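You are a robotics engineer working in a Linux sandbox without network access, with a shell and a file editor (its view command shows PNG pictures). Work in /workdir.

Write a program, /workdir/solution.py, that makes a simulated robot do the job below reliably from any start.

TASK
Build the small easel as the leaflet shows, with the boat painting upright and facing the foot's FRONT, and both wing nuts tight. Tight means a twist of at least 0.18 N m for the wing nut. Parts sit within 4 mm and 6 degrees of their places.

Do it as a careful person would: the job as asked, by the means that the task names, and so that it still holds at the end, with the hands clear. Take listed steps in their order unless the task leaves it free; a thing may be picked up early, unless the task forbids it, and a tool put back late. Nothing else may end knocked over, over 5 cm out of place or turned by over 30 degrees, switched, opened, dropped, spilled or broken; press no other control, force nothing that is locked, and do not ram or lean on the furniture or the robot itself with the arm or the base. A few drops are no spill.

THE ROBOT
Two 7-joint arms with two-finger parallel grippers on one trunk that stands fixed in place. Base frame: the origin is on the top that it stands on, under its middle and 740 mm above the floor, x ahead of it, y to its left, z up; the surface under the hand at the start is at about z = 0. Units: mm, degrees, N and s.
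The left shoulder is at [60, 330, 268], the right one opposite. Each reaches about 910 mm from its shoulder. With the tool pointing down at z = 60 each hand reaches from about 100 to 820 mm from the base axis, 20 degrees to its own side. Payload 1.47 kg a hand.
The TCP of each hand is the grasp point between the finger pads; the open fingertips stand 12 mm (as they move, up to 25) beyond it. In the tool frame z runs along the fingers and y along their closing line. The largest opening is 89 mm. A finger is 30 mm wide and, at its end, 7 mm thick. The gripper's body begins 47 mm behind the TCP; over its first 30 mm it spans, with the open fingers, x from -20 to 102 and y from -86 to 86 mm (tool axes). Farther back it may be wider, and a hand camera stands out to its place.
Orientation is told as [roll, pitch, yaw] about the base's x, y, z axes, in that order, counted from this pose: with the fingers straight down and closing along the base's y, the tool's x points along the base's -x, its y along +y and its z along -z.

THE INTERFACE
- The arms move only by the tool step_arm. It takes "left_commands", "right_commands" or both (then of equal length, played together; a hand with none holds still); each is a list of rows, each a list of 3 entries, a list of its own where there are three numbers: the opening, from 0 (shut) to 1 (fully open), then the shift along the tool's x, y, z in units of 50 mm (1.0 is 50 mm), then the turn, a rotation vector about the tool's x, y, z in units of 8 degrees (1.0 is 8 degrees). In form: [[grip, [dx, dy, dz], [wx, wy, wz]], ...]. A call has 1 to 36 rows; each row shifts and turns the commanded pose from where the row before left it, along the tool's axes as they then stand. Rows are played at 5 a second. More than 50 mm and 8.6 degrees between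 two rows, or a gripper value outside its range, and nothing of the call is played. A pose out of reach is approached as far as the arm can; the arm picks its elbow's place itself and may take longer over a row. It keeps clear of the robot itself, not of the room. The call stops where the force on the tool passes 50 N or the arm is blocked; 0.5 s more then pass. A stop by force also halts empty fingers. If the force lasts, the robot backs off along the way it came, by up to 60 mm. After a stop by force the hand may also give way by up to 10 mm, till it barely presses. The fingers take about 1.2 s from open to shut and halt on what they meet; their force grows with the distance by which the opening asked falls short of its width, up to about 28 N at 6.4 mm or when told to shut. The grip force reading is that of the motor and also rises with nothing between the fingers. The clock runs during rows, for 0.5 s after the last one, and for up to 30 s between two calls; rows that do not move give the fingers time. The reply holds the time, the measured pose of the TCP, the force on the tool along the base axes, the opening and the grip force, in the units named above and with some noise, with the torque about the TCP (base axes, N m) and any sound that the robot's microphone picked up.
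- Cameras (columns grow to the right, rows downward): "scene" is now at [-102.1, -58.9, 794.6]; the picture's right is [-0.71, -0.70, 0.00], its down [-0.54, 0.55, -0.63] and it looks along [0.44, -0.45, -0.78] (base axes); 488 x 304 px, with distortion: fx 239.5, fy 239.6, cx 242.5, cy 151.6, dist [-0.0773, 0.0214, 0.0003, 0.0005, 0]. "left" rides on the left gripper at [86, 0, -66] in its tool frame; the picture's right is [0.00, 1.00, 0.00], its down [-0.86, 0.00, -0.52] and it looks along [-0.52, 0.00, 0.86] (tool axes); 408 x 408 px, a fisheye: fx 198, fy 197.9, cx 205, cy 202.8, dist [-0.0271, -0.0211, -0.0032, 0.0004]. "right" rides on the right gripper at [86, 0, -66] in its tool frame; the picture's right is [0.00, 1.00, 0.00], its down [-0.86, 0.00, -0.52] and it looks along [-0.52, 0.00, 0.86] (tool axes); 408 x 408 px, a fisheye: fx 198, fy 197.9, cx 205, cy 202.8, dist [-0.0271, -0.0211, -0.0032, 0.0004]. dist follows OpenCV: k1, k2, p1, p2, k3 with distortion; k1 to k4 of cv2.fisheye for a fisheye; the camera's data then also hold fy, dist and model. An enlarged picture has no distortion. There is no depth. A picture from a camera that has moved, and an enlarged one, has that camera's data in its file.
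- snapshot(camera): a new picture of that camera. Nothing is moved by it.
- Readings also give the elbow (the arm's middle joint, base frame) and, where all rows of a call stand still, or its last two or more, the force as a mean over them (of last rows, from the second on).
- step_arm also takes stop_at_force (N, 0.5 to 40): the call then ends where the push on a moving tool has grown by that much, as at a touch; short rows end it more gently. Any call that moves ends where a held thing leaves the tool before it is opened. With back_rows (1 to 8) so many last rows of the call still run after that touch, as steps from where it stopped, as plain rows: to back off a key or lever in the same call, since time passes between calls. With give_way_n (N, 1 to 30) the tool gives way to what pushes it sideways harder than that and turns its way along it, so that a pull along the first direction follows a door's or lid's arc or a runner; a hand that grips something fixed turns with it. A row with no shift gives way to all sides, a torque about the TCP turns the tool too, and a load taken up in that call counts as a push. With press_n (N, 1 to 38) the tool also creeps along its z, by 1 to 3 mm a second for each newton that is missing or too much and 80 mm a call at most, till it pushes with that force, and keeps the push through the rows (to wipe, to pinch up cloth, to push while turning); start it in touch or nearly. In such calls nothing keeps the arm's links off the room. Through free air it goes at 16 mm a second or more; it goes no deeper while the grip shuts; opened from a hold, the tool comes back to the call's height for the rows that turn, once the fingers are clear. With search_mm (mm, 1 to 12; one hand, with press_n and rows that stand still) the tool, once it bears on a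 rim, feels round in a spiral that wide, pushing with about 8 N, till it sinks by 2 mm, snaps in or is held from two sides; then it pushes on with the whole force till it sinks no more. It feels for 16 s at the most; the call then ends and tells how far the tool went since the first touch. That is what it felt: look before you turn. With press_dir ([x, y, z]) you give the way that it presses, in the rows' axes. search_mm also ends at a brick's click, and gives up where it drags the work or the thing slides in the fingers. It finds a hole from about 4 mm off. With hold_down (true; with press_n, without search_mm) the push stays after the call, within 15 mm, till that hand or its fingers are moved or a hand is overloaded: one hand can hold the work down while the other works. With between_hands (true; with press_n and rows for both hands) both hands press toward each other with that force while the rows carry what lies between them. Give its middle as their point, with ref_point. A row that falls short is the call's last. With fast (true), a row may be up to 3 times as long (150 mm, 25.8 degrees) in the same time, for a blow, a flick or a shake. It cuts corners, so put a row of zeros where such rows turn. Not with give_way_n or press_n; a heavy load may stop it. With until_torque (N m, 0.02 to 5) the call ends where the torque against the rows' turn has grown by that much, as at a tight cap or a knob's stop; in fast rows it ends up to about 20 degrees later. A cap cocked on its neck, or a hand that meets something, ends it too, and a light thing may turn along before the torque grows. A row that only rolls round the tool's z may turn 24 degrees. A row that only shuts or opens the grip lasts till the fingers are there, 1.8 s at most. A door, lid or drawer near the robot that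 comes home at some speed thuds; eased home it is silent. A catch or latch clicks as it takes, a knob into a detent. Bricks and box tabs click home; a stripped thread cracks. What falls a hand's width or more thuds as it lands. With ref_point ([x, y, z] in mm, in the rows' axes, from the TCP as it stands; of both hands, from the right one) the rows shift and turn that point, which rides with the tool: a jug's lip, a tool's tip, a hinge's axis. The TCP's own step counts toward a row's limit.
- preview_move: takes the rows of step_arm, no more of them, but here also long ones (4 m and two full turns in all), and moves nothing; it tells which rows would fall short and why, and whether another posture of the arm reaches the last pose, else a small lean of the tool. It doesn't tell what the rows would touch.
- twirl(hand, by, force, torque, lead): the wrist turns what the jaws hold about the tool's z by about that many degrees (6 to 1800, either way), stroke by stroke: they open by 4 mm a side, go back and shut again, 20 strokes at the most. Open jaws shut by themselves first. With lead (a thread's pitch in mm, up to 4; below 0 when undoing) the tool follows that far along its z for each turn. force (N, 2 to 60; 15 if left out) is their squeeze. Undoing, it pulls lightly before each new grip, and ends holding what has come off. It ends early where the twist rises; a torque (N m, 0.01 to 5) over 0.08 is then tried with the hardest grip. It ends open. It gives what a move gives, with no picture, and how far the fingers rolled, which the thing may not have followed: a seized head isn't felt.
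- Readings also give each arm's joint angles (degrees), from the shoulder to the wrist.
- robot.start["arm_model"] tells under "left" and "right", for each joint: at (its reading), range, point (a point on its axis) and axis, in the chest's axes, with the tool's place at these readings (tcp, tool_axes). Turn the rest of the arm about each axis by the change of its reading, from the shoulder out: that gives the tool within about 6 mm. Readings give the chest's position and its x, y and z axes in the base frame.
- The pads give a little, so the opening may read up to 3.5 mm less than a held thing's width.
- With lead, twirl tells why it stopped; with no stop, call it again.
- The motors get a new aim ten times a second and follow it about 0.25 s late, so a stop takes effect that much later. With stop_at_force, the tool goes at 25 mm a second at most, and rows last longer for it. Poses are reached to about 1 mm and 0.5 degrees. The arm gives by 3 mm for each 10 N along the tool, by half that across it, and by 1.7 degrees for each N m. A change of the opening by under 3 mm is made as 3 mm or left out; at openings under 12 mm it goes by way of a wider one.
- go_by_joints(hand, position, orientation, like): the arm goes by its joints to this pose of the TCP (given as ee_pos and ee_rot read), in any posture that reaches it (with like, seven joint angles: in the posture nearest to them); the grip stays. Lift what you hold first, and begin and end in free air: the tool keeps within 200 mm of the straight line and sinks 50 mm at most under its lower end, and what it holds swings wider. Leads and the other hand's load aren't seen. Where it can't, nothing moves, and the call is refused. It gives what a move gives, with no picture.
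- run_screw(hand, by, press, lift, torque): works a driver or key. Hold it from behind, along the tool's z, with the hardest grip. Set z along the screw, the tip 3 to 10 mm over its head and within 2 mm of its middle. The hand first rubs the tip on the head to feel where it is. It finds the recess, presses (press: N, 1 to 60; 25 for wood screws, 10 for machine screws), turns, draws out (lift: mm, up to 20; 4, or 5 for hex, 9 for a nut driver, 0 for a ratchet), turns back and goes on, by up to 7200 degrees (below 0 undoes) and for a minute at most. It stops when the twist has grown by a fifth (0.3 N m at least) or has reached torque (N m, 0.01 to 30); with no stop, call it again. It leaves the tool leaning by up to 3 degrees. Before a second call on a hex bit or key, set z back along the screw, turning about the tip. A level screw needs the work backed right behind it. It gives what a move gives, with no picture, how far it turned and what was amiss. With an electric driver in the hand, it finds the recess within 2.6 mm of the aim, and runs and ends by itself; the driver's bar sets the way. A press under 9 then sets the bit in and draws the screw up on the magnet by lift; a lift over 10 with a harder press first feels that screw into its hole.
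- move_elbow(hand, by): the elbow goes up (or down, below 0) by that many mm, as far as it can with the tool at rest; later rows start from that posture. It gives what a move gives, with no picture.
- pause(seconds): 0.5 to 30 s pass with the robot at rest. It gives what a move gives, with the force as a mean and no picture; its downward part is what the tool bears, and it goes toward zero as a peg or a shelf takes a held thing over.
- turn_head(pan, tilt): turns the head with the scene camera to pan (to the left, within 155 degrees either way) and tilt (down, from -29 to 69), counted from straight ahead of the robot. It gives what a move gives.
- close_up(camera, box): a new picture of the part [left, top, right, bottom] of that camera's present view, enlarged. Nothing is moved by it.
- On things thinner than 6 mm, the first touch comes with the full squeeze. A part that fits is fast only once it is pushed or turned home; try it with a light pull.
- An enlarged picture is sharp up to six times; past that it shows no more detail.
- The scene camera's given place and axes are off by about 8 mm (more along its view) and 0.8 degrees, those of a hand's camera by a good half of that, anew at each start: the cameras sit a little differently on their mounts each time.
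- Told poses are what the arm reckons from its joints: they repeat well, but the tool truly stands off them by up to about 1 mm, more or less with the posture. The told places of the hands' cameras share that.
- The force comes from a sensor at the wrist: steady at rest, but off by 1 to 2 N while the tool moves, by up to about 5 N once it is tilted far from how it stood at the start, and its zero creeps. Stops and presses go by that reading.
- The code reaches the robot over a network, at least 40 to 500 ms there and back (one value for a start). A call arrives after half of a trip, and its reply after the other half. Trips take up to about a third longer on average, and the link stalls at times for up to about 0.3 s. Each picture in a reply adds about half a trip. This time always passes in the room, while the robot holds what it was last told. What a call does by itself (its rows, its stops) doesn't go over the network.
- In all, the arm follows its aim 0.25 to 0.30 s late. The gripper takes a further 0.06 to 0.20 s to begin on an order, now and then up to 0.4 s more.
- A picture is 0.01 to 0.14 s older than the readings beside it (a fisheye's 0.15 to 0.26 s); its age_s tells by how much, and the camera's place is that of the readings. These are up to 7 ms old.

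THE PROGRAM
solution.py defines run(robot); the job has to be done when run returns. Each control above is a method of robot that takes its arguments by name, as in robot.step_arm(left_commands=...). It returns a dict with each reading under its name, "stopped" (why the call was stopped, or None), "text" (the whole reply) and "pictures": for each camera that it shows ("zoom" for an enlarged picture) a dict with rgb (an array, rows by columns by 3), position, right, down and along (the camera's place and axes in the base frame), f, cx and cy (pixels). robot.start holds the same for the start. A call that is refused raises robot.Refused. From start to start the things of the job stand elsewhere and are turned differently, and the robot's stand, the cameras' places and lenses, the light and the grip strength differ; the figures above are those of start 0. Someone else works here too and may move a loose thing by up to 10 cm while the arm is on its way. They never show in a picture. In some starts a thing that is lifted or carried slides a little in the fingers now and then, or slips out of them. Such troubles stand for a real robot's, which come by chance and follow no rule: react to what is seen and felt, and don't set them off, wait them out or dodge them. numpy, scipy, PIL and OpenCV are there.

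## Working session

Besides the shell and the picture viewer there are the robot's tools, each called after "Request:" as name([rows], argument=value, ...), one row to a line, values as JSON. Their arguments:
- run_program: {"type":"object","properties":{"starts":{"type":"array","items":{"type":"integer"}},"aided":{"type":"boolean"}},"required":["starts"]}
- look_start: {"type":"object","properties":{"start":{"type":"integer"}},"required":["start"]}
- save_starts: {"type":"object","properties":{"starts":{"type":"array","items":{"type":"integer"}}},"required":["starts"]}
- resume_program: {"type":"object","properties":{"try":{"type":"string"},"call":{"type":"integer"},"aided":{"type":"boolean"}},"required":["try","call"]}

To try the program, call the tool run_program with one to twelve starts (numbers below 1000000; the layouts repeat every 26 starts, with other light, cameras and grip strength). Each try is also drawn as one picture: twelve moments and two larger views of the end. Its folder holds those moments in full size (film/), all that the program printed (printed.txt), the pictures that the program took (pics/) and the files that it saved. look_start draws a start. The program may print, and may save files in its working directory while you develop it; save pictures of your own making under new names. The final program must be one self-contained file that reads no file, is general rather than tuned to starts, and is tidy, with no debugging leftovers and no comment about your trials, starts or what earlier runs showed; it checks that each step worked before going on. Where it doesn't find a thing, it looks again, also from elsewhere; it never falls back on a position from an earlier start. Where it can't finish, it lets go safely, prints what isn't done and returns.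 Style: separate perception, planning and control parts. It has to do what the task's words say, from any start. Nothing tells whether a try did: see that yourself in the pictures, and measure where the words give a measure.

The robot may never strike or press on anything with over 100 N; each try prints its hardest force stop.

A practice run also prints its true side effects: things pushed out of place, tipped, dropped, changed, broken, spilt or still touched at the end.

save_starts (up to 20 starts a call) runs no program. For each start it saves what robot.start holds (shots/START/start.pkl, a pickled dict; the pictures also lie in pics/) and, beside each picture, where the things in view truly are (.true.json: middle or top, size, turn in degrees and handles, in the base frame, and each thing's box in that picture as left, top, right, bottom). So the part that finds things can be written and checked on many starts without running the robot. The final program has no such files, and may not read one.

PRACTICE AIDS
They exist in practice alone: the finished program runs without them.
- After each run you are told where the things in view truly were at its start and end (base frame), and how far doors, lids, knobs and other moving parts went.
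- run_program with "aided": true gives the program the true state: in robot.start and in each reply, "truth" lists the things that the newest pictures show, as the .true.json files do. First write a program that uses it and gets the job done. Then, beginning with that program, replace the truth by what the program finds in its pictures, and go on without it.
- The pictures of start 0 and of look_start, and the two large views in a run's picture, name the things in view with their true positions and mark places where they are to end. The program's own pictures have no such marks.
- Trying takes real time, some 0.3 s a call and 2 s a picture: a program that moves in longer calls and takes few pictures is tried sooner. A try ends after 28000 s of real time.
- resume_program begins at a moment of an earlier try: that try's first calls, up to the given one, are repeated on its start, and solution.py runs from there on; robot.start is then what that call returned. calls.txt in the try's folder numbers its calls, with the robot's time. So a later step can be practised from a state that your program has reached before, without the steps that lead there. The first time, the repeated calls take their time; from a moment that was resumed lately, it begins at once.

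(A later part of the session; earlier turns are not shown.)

View /workdir/dev/m.png

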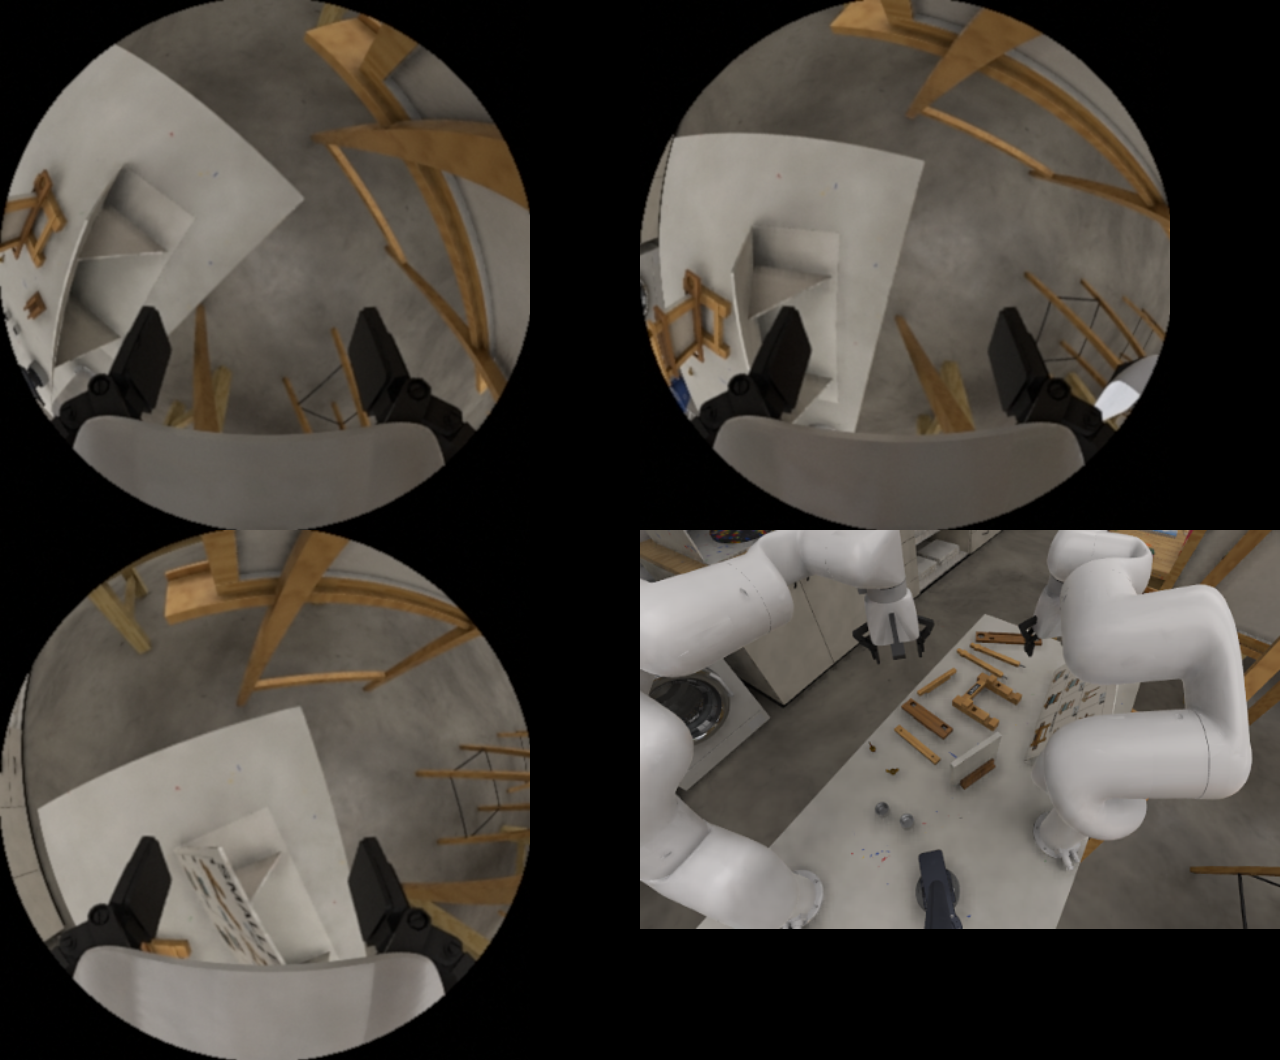

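```bash
cd /workdir/dev; wc -l src/*.py; cat src/c_catalogue.py
```

```text
   106 src/a_geometry.py
   188 src/b_shapes.py
   340 src/c_catalogue.py
   248 src/d_vision.py
   310 src/e_search.py
   109 src/f_kinematics.py
   563 src/g_planning.py
   145 src/h_control.py
   273 src/i_worker.py
   172 src/i_worker2.py
   326 src/j_job.py
  2780 total


# ======================================================================================
# The catalogue. A part's frame is that of the built easel: x right, y back, z up.
# ======================================================================================

CAMERA = pose((86, 0, -66), np.c_[Y, unit([-0.8565, 0, -0.5162]), unit([-0.5162, 0, 0.8565])])
WIDEST = 88.8


def fingertip_depth(opening):
    """How far the fingertips stand beyond the TCP; they swing on links 55 mm long."""
    return np.sqrt(55 ** 2 - (opening / 2 - 8.9) ** 2) - 30


@functools.lru_cache(maxsize=None)
def hand_shape(opening):
    tip, pad = fingertip_depth(opening), opening / 2
    hand = Shape()
    for side in (1, -1):
        hand.add_solid(box_corners(box(-16, 16, side * pad, side * (pad + 7), tip - 48, tip)))
        hand.add_solid(box_corners(box(-16, 16, side * pad, side * (pad + 13), tip - 48, tip - 12)))
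        hand.add_solid(box_corners(box(-16, 16, side * (pad + 4), side * (pad + 19), tip - 54, tip - 36)))
        hand.add_solid(box_corners(box(-8, 8, side * (pad + 10), side * (56 + 0.35 * opening), -85, tip - 45)))
    return hand.add_solid(box_corners(box(-26, 26, -54, 54, -80, -44)))


@functools.lru_cache(maxsize=None)
def hand_boxes(opening):
    """The room that the fingers, the gripper's body, its camera and the wrist take."""
    body = [box(-35, 35, -54, 54, -180, -80), box(-62, -35, -18, 18, -120, -78),
            box(70, 106, -14, 14, -100, -58), box(30, 80, -4.5, 4.5, -126, -80)]
    return hand_shape(opening).boxes + Boxes.of(body) + Boxes.of([box(-10, 10, -10, 10, -270, -200)], radius=34)


@dataclass
class Grasp:
    """The tool's pose in the part's frame, the part's width between the pads, and how poor a hold it is."""

    tool: np.ndarray
    width: float
    cost: float
    closes: bool = True


def pinches(points, across, width, leans, depths, cost=0.0, asides=(0,)):
    """Grasps that close along `across` on each point, the better ones first in each list.

    The tool points down, but for its lean about the closing line, which raises the camera.
    The fingertips end a depth beyond the point, and their middle lies aside of it.
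    """
    grasps = []
    for (a, point), (b, lean), (c, depth), (d, aside), side in itertools.product(
            *map(enumerate, (points, leans, depths, asides)), (1, -1)):
        closing = side * unit(across)
        down = -Z if abs(closing[2]) < 0.5 else Y
        tool = pose(point, np.c_[np.cross(closing, down), closing, down]) @ turn(Y, lean)
        grasps.append(Grasp(tool @ shift(x=aside, z=depth - fingertip_depth(width)), width, cost + a + b + c + d))
    return grasps


def by_a_corner(x, y, z, width, lean, corner, cost):
    """Grasps that close along x and lean toward y or -y.

    The fingertips' lower corner (1) or upper corner (-1) lies at the point.
    """
    return [grasp for side, sense in itertools.product((1, -1), (1, -1))
            for grasp in pinches([(x, side * y, z)], X, width, [sense * lean], [0], cost, [16 * sense * corner])
            if grasp.tool[1, 2] * side > 0]


def along_x(offsets, y, z):
    return [(x, y, z) for x in offsets]


@dataclass(eq=False)
class Kind:
    """A kind of thing."""

    name: str
    shape: Shape
    rests: list = field(default_factory=lambda: [np.eye(4)])    # turns in which it can lie, the usual one first
    twins: list = field(default_factory=lambda: [np.eye(4)])    # turns that leave it the same
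    places: list = field(default_factory=list)                  # its poses in the foot's frame
    grasps: list = field(default_factory=list)                  # for building it in
    carries: list = field(default_factory=list)                 # further grasps, for moving it on the table
    pulls: list = field(default_factory=list)                   # grasps and hooks for pulling it over the table
    rolled: list = field(default_factory=list)                  # grasps across a long part that lies the wrong way up
    ends: list = field(default_factory=list)                    # grasps on its ends, for the hand that rolls it over
    travel: float = 0.0                                         # how far above its place it is free of the easel
    stand_off: float = 0.0                                      # how far in front of that it waits
    play: tuple = (0.6, 0.6)                                    # how widely to feel for its place, along tool x and y

    @property
    def least_support(self):
        """How much of its outline must show; more of a thing of wood than of a pale or shiny one."""
        return 0.7 if self in WOODEN else 0.55

    def waiting(self, target):
        """The pose in which it waits before it is lowered to the target."""
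        return shift(z=self.travel + 22) @ target @ shift(y=-self.stand_off)

    def resting(self, x, y, yaw, rest=0):
        """The pose in which it lies on the table with its middle over (x, y)."""
        turned = turn(Z, yaw) @ self.rests[rest] @ pose(-self.shape.middle)
        return shift(x, y, -self.lowest(turned)) @ turned

    def likeness(self, rest):
        """In how many turns about the vertical it is the same, in this rest."""
        up = self.rests[rest][2, :3]
        return sum(np.allclose(up @ twin[:3, :3], up) for twin in self.twins)

    def lowest(self, T):
        return apply(T, self.shape.corners)[:, 2].min()

    def level(self, T):
        """The pose in which it lies flat, if this one is all but that; else this one."""
        up = max(((rest @ twin)[2, :3] for rest in self.rests for twin in self.twins), key=lambda axis: axis @ T[2, :3])
        middle, axis = pose(apply(T, self.shape.middle)), np.cross(T[:3, :3] @ up, Z)
        flat = middle @ turn(unit(axis), np.degrees(np.arcsin(min(np.linalg.norm(axis), 1)))) @ inverse(middle) @ T
        return flat if np.abs(apply(flat - T, self.shape.corners)).max() < 3 else T


HALF_TURN = [np.eye(4), turn(Z, 180)]
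ON_FACE, ON_BACK, UPSIDE_DOWN = turn(X, 90), turn(X, -90), turn(X, 180)
SPAN, UPRIGHT_Y = 70, -5
IN_HOLDER = 8               # how high the painting stands in its holder
PITCH, THREAD = 1.0, 5.0    # how far a wing nut sinks in a turn, and in all
LEANS = (0, 15, -15, 30, -30)


def rollable(kind):
    """Give a long part, which lies along x in all its rests, the grasps for rolling it over."""
    size = np.ptp(kind.shape.corners, axis=0)
    for rest in range(1, len(kind.rests)):
        lying = kind.resting(0, 0, 0, rest)
        width = np.ptp(apply(lying, kind.shape.corners)[:, 1])
        across = pinches(along_x((0, 25, -25), 0, 0), Y, width, LEANS, (-2.5, -7, -11))
        across += pinches(along_x(np.array([0.35, -0.35]) * size.max(), 0, 0), Y, width, (30, -30), (-4, -9, -14), 9)
        kind.rolled += [replace(grasp, tool=twin @ inverse(lying) @ grasp.tool)
                        for grasp in across for twin in kind.twins]
    for inward in np.outer((1, -1), np.eye(3)[size.argmax()]):
        tips = pose(kind.shape.middle - inward * (size.max() / 2 - 40), np.c_[np.cross(Y, inward), Y, inward])
        kind.ends.append(Grasp(tips @ shift(z=-fingertip_depth(size[1])), size[1], 0))
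    return kind


def make_foot():
    shape = Shape().add_blocks(
        both_sides(box(54, 86, -85, 85, 0, 28), box(54, 86, -45, -21, 28, 44)) + [box(-54, 54, -70.5, -45, 7, 28)],
        both_sides(box(61.8, 78.2, -12.2, 2.2, 6, 28), box(54, 86, 46.5, 63.5, 15.5, 28)))
    shape.add_print(np.array([[-30, -67, 28], [30, -67, 28], [30, -49, 28], [-30, -49, 28]]), Z)
    by_an_end = [grasp for x, lean in itertools.product((-SPAN, SPAN), (5, 20, 35))
                 for grasp in by_a_corner(x, -73.5, 4 + 32 * np.sin(np.radians(lean)), 32, lean, -1, lean / 20)]
    return Kind('foot', shape, pulls=by_an_end)


def make_rail():
    shape = Shape().add_blocks([box(-86, 86, -8, 8, 12, 26), box(-53.5, 53.5, -8, 8, 0, 12)])
    return Kind('back rail', shape, [np.eye(4), ON_FACE, UPSIDE_DOWN], HALF_TURN, [shift(0, 55, 3.5)],
                pinches(along_x((0, 20, -20), 0, 14), Y, 16, LEANS, (10, 5, 0)),
                pinches(along_x((45, -45, 70, -70), 0, 18), Y, 16, LEANS, (8,), 4), travel=28, play=(0.3, 0.45))


def make_upright():
    shape = Shape().add_blocks([box(-14, 14, -7, 7, 22, 38)])
    shape.add_hull(np.vstack([box_corners(box(-8, 8, -7, 7, 1.5, 22)), box_corners(box(-6.6, 6.6, -5.6, 5.6, 0, 1))]))
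    shape.add_hull(np.vstack([box_corners(box(-10, 10, -7, 7, 38, 210.5)), box_corners(box(-7, 7, -4, 4, 211, 214))]))
    shape.drop_edges(lambda x, y, z: np.isin(z, (22, 38)) & (np.abs(x) < 10) & (np.abs(y) < 7))
    shape.warm = False
    shape.add_cylinder(3, 214, 237, rims=(1,)).add_circle(2.05, 238, 1)

    def by_the_shaft(leans):
        points = [(0, 0, z) for z in (100, 120, 80, 140, 160)]
        depths = (5 - 16 * np.abs(np.cos(np.radians(leans)))) / np.abs(np.sin(np.radians(leans)))
        return [grasp for cost, (lean, depth) in enumerate(zip(leans, depths))
                for grasp in pinches(points, X, 20, [lean], [depth], cost)]

    rests = [turn(Y, 90) @ turn(Z, -90), turn(Y, 90)]
    return Kind('upright', shape, rests, HALF_TURN, [shift(x, UPRIGHT_Y, 6) for x in (-SPAN, SPAN)],
                by_the_shaft((-55, -45, -65, -75, -90)), by_the_shaft((-90, 90, 110, -110, 70)), travel=22)


def make_ledge():
    shape = Shape().add_blocks([box(-135, 135, -27, 27, 0, 12)], both_sides(box(59.3, 80.7, 5.3, 20.7, 0, 12)))
    lip = box(-85, 85, -19.5, -13.5, 12, 18), box(-85, 85, -17, -16, 19, 21)
    shape.add_hull(np.vstack([box_corners(part) for part in lip]))
    for x in (-113, 113):
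        shape.add_circle(15.5, 12, 1, -1, x, -3)

    def across(offsets, leans):
        return [grasp for x, lean in itertools.product(offsets, leans)
                for grasp in pinches(along_x((x, -x), 0, 6), Y, 54, [lean], [4 - abs(lean) / 3.6],
                                     x / 40 + abs(lean) / 15)]

    hooks = [replace(grasp, closes=False) for x, lean in itertools.product((0, 25, -25, 50, -50), (30, 42, 54))
             for grasp in by_a_corner(x, 32 + 9 * np.tan(np.radians(lean)), 3, 66, lean, 1, lean / 20 + abs(x) / 25)]
    astride = pinches([(0, 0, 6)], Y, 54, (0,), (4.5,), asides=(17,))
    return Kind('ledge', shape, [shift(), UPSIDE_DOWN, ON_FACE, ON_BACK], places=[shift(0, -18, 44)],
                grasps=astride + pinches([(0, -16.5, 12.6)], Y, 6, (0,), (0,), 9),
                carries=across((0, 25), LEANS), pulls=hooks + across((60, 110), LEANS), travel=200)


def make_painting():
    shape = Shape(warm=False).add_blocks([box(-80, 80, -8, 8, 0, 120)])
    grasps = pinches(along_x((0, 15, -15, 30, -30), 0, 110), Y, 16, (0, -10, 10, -20, 20, -30, 30), (12, 6))
    return Kind('painting', shape, [np.eye(4), ON_BACK, ON_FACE], places=[shift(0, -21.5, 56)], grasps=grasps,
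                travel=12, stand_off=28, play=(0.2, 0.9))


def make_clamp():
    shape = Shape().add_blocks([box(-95, 95, -23, 23, 8, 22), box(-40, 40, -21, -17, 0, 8), box(-40, 40, 2, 6, 0, 8)],
                               both_sides(box(59.3, 80.7, 1.3, 16.7, 8, 22)))
    return Kind('canvas clamp', shape, [shift(), UPSIDE_DOWN, ON_FACE, ON_BACK], places=[shift(0, -14, 168)],
                grasps=pinches(along_x((0, 15, -15), 0, 15), Y, 46, LEANS, (10, 5)),
                carries=pinches(along_x((45, -45, 75, -75), 0, 15), Y, 46, LEANS, (7,), 4), travel=76)


def make_head_rail():
    shape = Shape().add_blocks([box(-92, 92, -12, 12, 0, 12)])
    for x in (-SPAN, SPAN):
        shape.add_circle(4, 12, 1, -1, x).add_circle(4, 0, -1, -1, x)
    return Kind('head rail', shape, [np.eye(4), ON_FACE], HALF_TURN, [shift(0, UPRIGHT_Y, 221)],
                pinches(along_x((0, 20, -20), 0, 6), Y, 24, LEANS, (4.5, 0, -4)),
                pinches(along_x((45, -45, 75, -75), 0, 6), Y, 24, LEANS, (4.5, 0), 4), travel=24)


def make_nut():
    shape = Shape(1.2).add_cylinder(8.5, 0, 10).add_circle(3.1, 10, 1, -1).add_circle(3.1, 0, -1, -1)
    wing = [(6.5, 10.2), (8, 3), (12, 3.1), (18.9, 13.3), (18.3, 21), (12.2, 21)]
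    for side in (1, -1):
        shape.add_hull([(side * x, y, z) for x, z in wing for y in (-2, 2)])
    rests = [np.eye(4), ON_FACE, ON_FACE @ turn(Z, 20.5), ON_FACE @ turn(Z, -20.5), turn(X, 120.6)]
    nut = Kind('wing nut', shape, rests, HALF_TURN, [shift(x, UPRIGHT_Y, 238.5) for x in (-SPAN, SPAN)],
               pinches([(0, 0, 11.7)], Y, 4, (0,), (0,)), travel=6)
    for lying in (nut.resting(0, 0, 0, rest) for rest in range(1, len(rests))):
        by_the_tips = pinches([(0, apply(lying, 17 * Z)[1], 1.5)], X, 37.3, (0,), (0,))
        nut.carries += [replace(grasp, tool=inverse(lying) @ grasp.tool) for grasp in by_the_tips]
    return nut


def make_cup():
    shape = Shape(warm=False).add_cylinder(18.5, 14, 32).add_circle(16, 32, 1, -1)
    shape.add_cylinder(15, 1.3, 14, rims=()).add_cylinder(13.8, 0, 1.3, rims=(-1,))
    rounds = [turn(Z, angle) for angle in range(0, 360, 20)]

    def all_round(z, leans, depths):
        return sum((pinches([(0, 0, z)], apply(T, Y), 37, leans, depths) for T in rounds[:9]), [])

    return Kind('dipper cup', shape, [shift(), ON_FACE, UPSIDE_DOWN], rounds, [shift(x, -21, 42) for x in (-113, 113)],
                all_round(24, (-30, -40, -20, 30, 40, 55), (2, -2)),
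                all_round(24, (0,), (10,)) + all_round(17.5, (135, -135), (2,)), travel=14)


def holder_shape(loaded):
    cheeks = [box(-60, 60, 9.5, 20, 7, 29), box(-60, 60, -20, -9.5, 7, 29)]
    shape = Shape().add_blocks([box(-60, 60, -30, 30, 0, 7)] + cheeks)
    shape.warm = False
    return shape.add_blocks([box(-80, 80, -8, 8, IN_HOLDER, IN_HOLDER + 120)]) if loaded else shape


BOARD = shift(0, -96.5, 2) @ turn(X, -30)
LEAFLET_LINES = {286: [(-197, -11)], 250: [], 213: [(-195, -115), (-93, -12), (33, 67), (128, 176)], 178: [],
                 125: [(-169, -133), (-69, -31), (33, 67), (133, 167)], 93: [], 36: [(-171, -132), (-52, 0), (70, 180)]}


def make_leaflet():
    shape = Shape(warm=False).add_solid(box_corners(box(-210, 210, 0, 110, 0, 160)), BOARD)
    shape.add_solid(box_corners(box(-210, 210, 0, 45, 160, 305)), BOARD)
    return Kind('leaflet', shape.add_solid(box_corners(box(-210, 210, 0, 97, 0, 100))))


RAIL, UPRIGHT, LEDGE = rollable(make_rail()), rollable(make_upright()), rollable(make_ledge())
CLAMP, HEAD_RAIL = rollable(make_clamp()), rollable(make_head_rail())
FOOT, PAINTING, NUT, CUP, LEAFLET = make_foot(), make_painting(), make_nut(), make_cup(), make_leaflet()
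HOLDER, LOADED_HOLDER = Kind('holder', holder_shape(False), twins=HALF_TURN), holder_shape(True)
LEAFLET_STEPS = [RAIL, UPRIGHT, UPRIGHT, LEDGE, PAINTING, CLAMP, HEAD_RAIL, NUT, NUT, CUP, CUP]
INVENTORY = [LEAFLET, FOOT, HOLDER] + LEAFLET_STEPS
WOODEN = (FOOT, LEDGE, CLAMP, UPRIGHT, HEAD_RAIL, RAIL)
ROUGH = 10.0    # the doubt, in mm, about a thing that has only been glimpsed


@dataclass(eq=False)
class Thing:
    """A thing as last seen; `doubt` is how many mm its pose may be off, `place` where it was built in."""

    kind: Kind
    pose: np.ndarray
    doubt: float = 1.0
    place: np.ndarray = None

    @property
    def middle(self):
        return apply(self.pose, self.kind.shape.middle)

    @property
    def corners(self):
        return apply(self.pose, self.kind.shape.corners)


class Scene(list):
    """The things on the table."""

    def of_kind(self, kind):
        return [thing for thing in self if thing.kind is kind]

    def loose(self, kind):
        return [thing for thing in self.of_kind(kind) if thing.place is None]

    def built(self, kind):
        return [thing for thing in self.of_kind(kind) if thing.place is not None]

    @property
    def foot(self):
        return self.of_kind(FOOT)[0]

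    def free_places(self, kind):
        return [place for place in kind.places if not any(thing.place is place for thing in self)]

    def steps_left(self):
        return [kind for kind in dict.fromkeys(LEAFLET_STEPS) for _ in self.free_places(kind)]

    def missing(self):
        return [kind for kind in dict.fromkeys(INVENTORY) if len(self.of_kind(kind)) < INVENTORY.count(kind)]

    def with_riders(self, thing):
        """The thing and whatever moves along with it."""
        return [other for other in self if other is thing or (thing.kind is FOOT and other.place is not None)]

    def move(self, thing, T):
        motion = T @ inverse(thing.pose)
        for other in self.with_riders(thing):
            other.pose = motion @ other.pose

    def copy(self):
        return Scene(replace(thing) for thing in self)

    def around(self, *things):
        """The (shape, pose) pairs of all but these things."""
        return [(other.kind.shape, other.pose) for other in self if other not in things]
```

```bash
cd /workdir/dev; cat src/i_worker2.py
```

```text
# ======================================================================================
# Control, part 3: looking round for the things
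# ======================================================================================

class Scout(Worker):
    """Finds out where everything is, at the start and again after a setback."""

    TALLEST, TALLEST_LOOSE = 275, 135
    AREA = box(-30, 1050, -1150, 450, 0, 0)
    ROUNDS = [(450, 500, -12, (-30, 0, 35, 65)), (210, 480, 10, (80, 35, -10)), (620, 450, 0, (-42, -17, 8, 33, 58))]
    SEARCHES = [((LEAFLET,), 0.2), (WOODEN, 0.35), ((HOLDER,), 0.12), ((PAINTING,), 0), ((NUT,), 0.2), ((CUP,), 0.2)]

    def __init__(self, robot):
        super().__init__(robot)
        self.calibrated = False
        self.asides = itertools.cycle((0, 9, -6))
        self.overviews = []
        self.portraits = {}
        self.columns = self.planner.trunk[:3]

    def survey(self):
        """Look over the table from above, round by round, till nothing is missing; each time from elsewhere."""
        if not self.overviews and self.arm.glide(raised(self.arm.tool, 40), stop_at_force=15):
            raise Setback('the hand met something on its way up')
        self.planner.expect_unknown(0 if self.calibrated else self.TALLEST)
        self.overviews = []
        self.arm.jaws(WIDEST)
        aside = next(self.asides)
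        for number, (reach, distance, slant, bearings) in enumerate(self.ROUNDS):
            for way in np.add(bearings, aside):
                target = (self.arm.chain.shoulder + apply(turn(Z, way), reach * X)) * [1, 1, 0]
                if self.visit(target, distance, [slant], bearings=way + np.array([180, 160, 200])):
                    self.overviews += self.pictures()
            if not number:
                self.forget_what_moved()
                self.planner.expect_unknown(self.TALLEST_LOOSE if self.calibrated else self.TALLEST)
            for kinds, least in self.SEARCHES:
                self.search(kinds, least, list(self.scene) if self.calibrated else [])
            if not self.scene.missing():
                break
        if {LEAFLET, FOOT, HOLDER, PAINTING} - set(self.scene.steps_left()[:1]) & set(self.scene.missing()):
            lacking = ', '.join(kind.name for kind in self.scene.missing())
            if not self.scene.of_kind(PAINTING):
                self.scene[:] = [thing for thing in self.scene if thing.kind is not HOLDER]
            raise Setback(f'not in sight: {lacking}')
        self.planner.expect_unknown(0)
        if not self.calibrated:
            self.calibrate()
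        self.refine()
        self.planner.extend_ground()

    def portray(self, things):
        """A wide and a close picture from high above the first of the things."""
        if not self.visit(things[0].middle * [1, 1, 0], 460, (-20, 0, 15, -35)):
            return []
        views = self.pictures(np.vstack([thing.corners for thing in things]))
        self.overviews.append(views[0])
        return views

    def look_round(self, corners, distance, sides, wide=True):
        """Slanting pictures of the room between the corners, from each of the sides that the arm can get to."""
        middle, views = (corners.min(0) + corners.max(0)) / 2, []
        for side in sides:
            if self.visit(middle, distance, (50, 35), bearings=side + np.array([0, -20, 20])):
                views += self.pictures(corners, wide=wide)
        return views

    def forget_what_moved(self):
        for thing in [thing for thing in self.scene if thing.kind is not LEAFLET and thing.place is None]:
            fit = locate(thing, self.overviews, self.scene, 2.5)
            if fit.support < thing.kind.least_support or apart(fit.pose, thing.pose)[0] > 4:
                print('doubtful', thing.kind.name, round(fit.support, 2))  # DEV
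                fit = locate(thing, self.portray([thing]), self.scene, 5)
                if fit.support > thing.kind.least_support:
                    self.scene.move(thing, fit.pose)
                elif thing.kind is not FOOT or not any(other.place is not None for other in self.scene):
                    self.scene.remove(thing)

    def candidates(self, kinds, least, known):
        if kinds == [PAINTING]:
            return [Guess(PAINTING, 0, *apply(holder.pose, along * X)[:2], bearing(holder.pose[:3, 0]), 1.0, IN_HOLDER)
                    for holder in self.scene.of_kind(HOLDER) for along in (0, -20, 20)]
        screens = [(thing.kind.shape, thing.pose) for thing in self.scene
                   if thing not in known and (thing.middle[2] > 40 or thing.kind is FOOT)]
        table = TableMap(self.overviews, self.AREA, screens + [(Shape.of(self.columns), np.eye(4))], known)
        if not self.calibrated:
            guesses = [guess for kind in kinds for guess in table.guesses(kind, least)]
            return sorted(guesses, key=lambda guess: -guess.score)
        guesses = [guess for kind in kinds for guess in table.guesses(kind, least / 2, lifts=(0, 26))]
        for guess in guesses:
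            guess.score *= min(1, 1 - self.planner.beyond(guess.thing().middle) / 250)
        return sorted((guess for guess in guesses if guess.score > least / 2), key=lambda guess: -guess.score)

    def search(self, kinds, least, known):
        """Look closely at the likeliest spots for what is missing of the kinds; it may lie on the known things."""
        kinds = [kind for kind in kinds if kind in self.scene.missing()]
        guesses = self.candidates(kinds, least, known) if kinds else []
        misses = 0
        while misses < 4:
            beneath = known + self.scene.of_kind(HOLDER) * (kinds == [PAINTING])
            taken = self.columns.at(np.eye(4), 20) + self.planner.things(beneath)[1:]
            first = next((guess for guess in guesses
                          if guess.kind in self.scene.missing() and not guess.overlaps(taken)), None)
            if first is None:
                return
            near = [guess for guess in guesses if guess.kind in self.scene.missing() and guess.overlaps(first.boxes)
                    and not guess.overlaps(taken)]
            rivals = [guess for guess in near if guess.score > 0.6 * first.score][:10]
            views = self.portray([guess.thing() for guess in rivals])
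            thing = self.identify(rivals, views)
            if thing:
                self.scene.append(thing)
                self.portraits[thing] = views
            else:
                guesses = [guess for guess in guesses if guess not in near]
                misses += 1

    def identify(self, rivals, views):
        if rivals[0].kind is LEAFLET:
            found = leaflet_near(rivals[0].thing(), self.overviews)
            return None if found is None else Thing(LEAFLET, found, ROUGH)
        if self.calibrated and rivals[0].kind not in (HOLDER, PAINTING):
            guessed = rivals[0].thing()
            ways = [way for way in rivals[0].yaw + np.array([70, 290, 190, 110, 250, 10])
                    if self.planner.beyond(guessed.middle - apply(turn(Z, way), 250 * X)) < 80]
            sides = self.look_round(np.vstack([guessed.corners - 20, guessed.corners + 20]), 330, ways[:3], wide=False)
            keep('fallen', views + sides, [(KINDS.index(g.kind), g.rest, g.x, g.y, g.yaw, g.score, g.height) for g in rivals])  # DEV
            thing = recognise_fallen(rivals, views[1:] + sides, self.scene)
            note('fallen', rivals[0].kind.name, rivals[0].score, len(sides), thing and (thing.middle.round(), thing.pose[2, :3].round(2)))  # DEV
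        else:
            thing = recognise(rivals, views, self.scene)
        if thing and thing.kind is PAINTING:
            for side in (0, -1, 1):
                ways = bearing(side * thing.pose[:3, 1]) + np.array([0, -30, 30, -55, 55])
                if side and self.visit(thing.middle, 430, (35, 25), bearings=ways):
                    self.overviews += self.pictures()
                in_front = picture_faces_front(thing.pose, self.overviews, self.scene)
                if in_front is not None:
                    return replace(thing, pose=thing.pose @ turn(Z, 0 if in_front else 180))
            return None
        return thing

    def calibrate(self):
        """Find how the camera sits on its mount, by looking at the foot from all round."""
        foot = self.scene.foot
        groups = []
        for slant, distance, count in ((31, 230, 4), (0, 230, 1), (52, 260, 2)):
            for sector in np.arange(count) * 360 / count:
                if self.visit(foot.middle, distance, [slant], bearings=sector + np.linspace(0, 200 / count, 5)):
                    groups.append(self.pictures(foot.corners, wide=False))
        found = calibrate(FOOT.shape, foot.pose, groups)
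        if found is None:
            raise Setback('the camera could not be checked against the foot')
        self.arm.mount, foot.pose = found
        foot.doubt = 0.5
        self.calibrated = True

    def refine(self):
        """Measure the newly found things again in their pictures, now with the camera's true place."""
        for view in self.overviews + sum(self.portraits.values(), []):
            view.mount = self.arm.mount
        for thing in [thing for thing in self.scene if thing.doubt >= ROUGH]:
            if thing.kind is LEAFLET:
                found = leaflet_near(thing, self.overviews)
                if found is not None:
                    thing.pose, thing.doubt = found, 5.0
            else:
                rise = IN_HOLDER * (thing.kind is PAINTING) - thing.kind.lowest(thing.pose)
                thing.pose, thing.doubt = raised(thing.kind.level(thing.pose), rise), 1.5
                thing.pose = measure(thing, self.portraits[thing], self.scene, 7).pose
```

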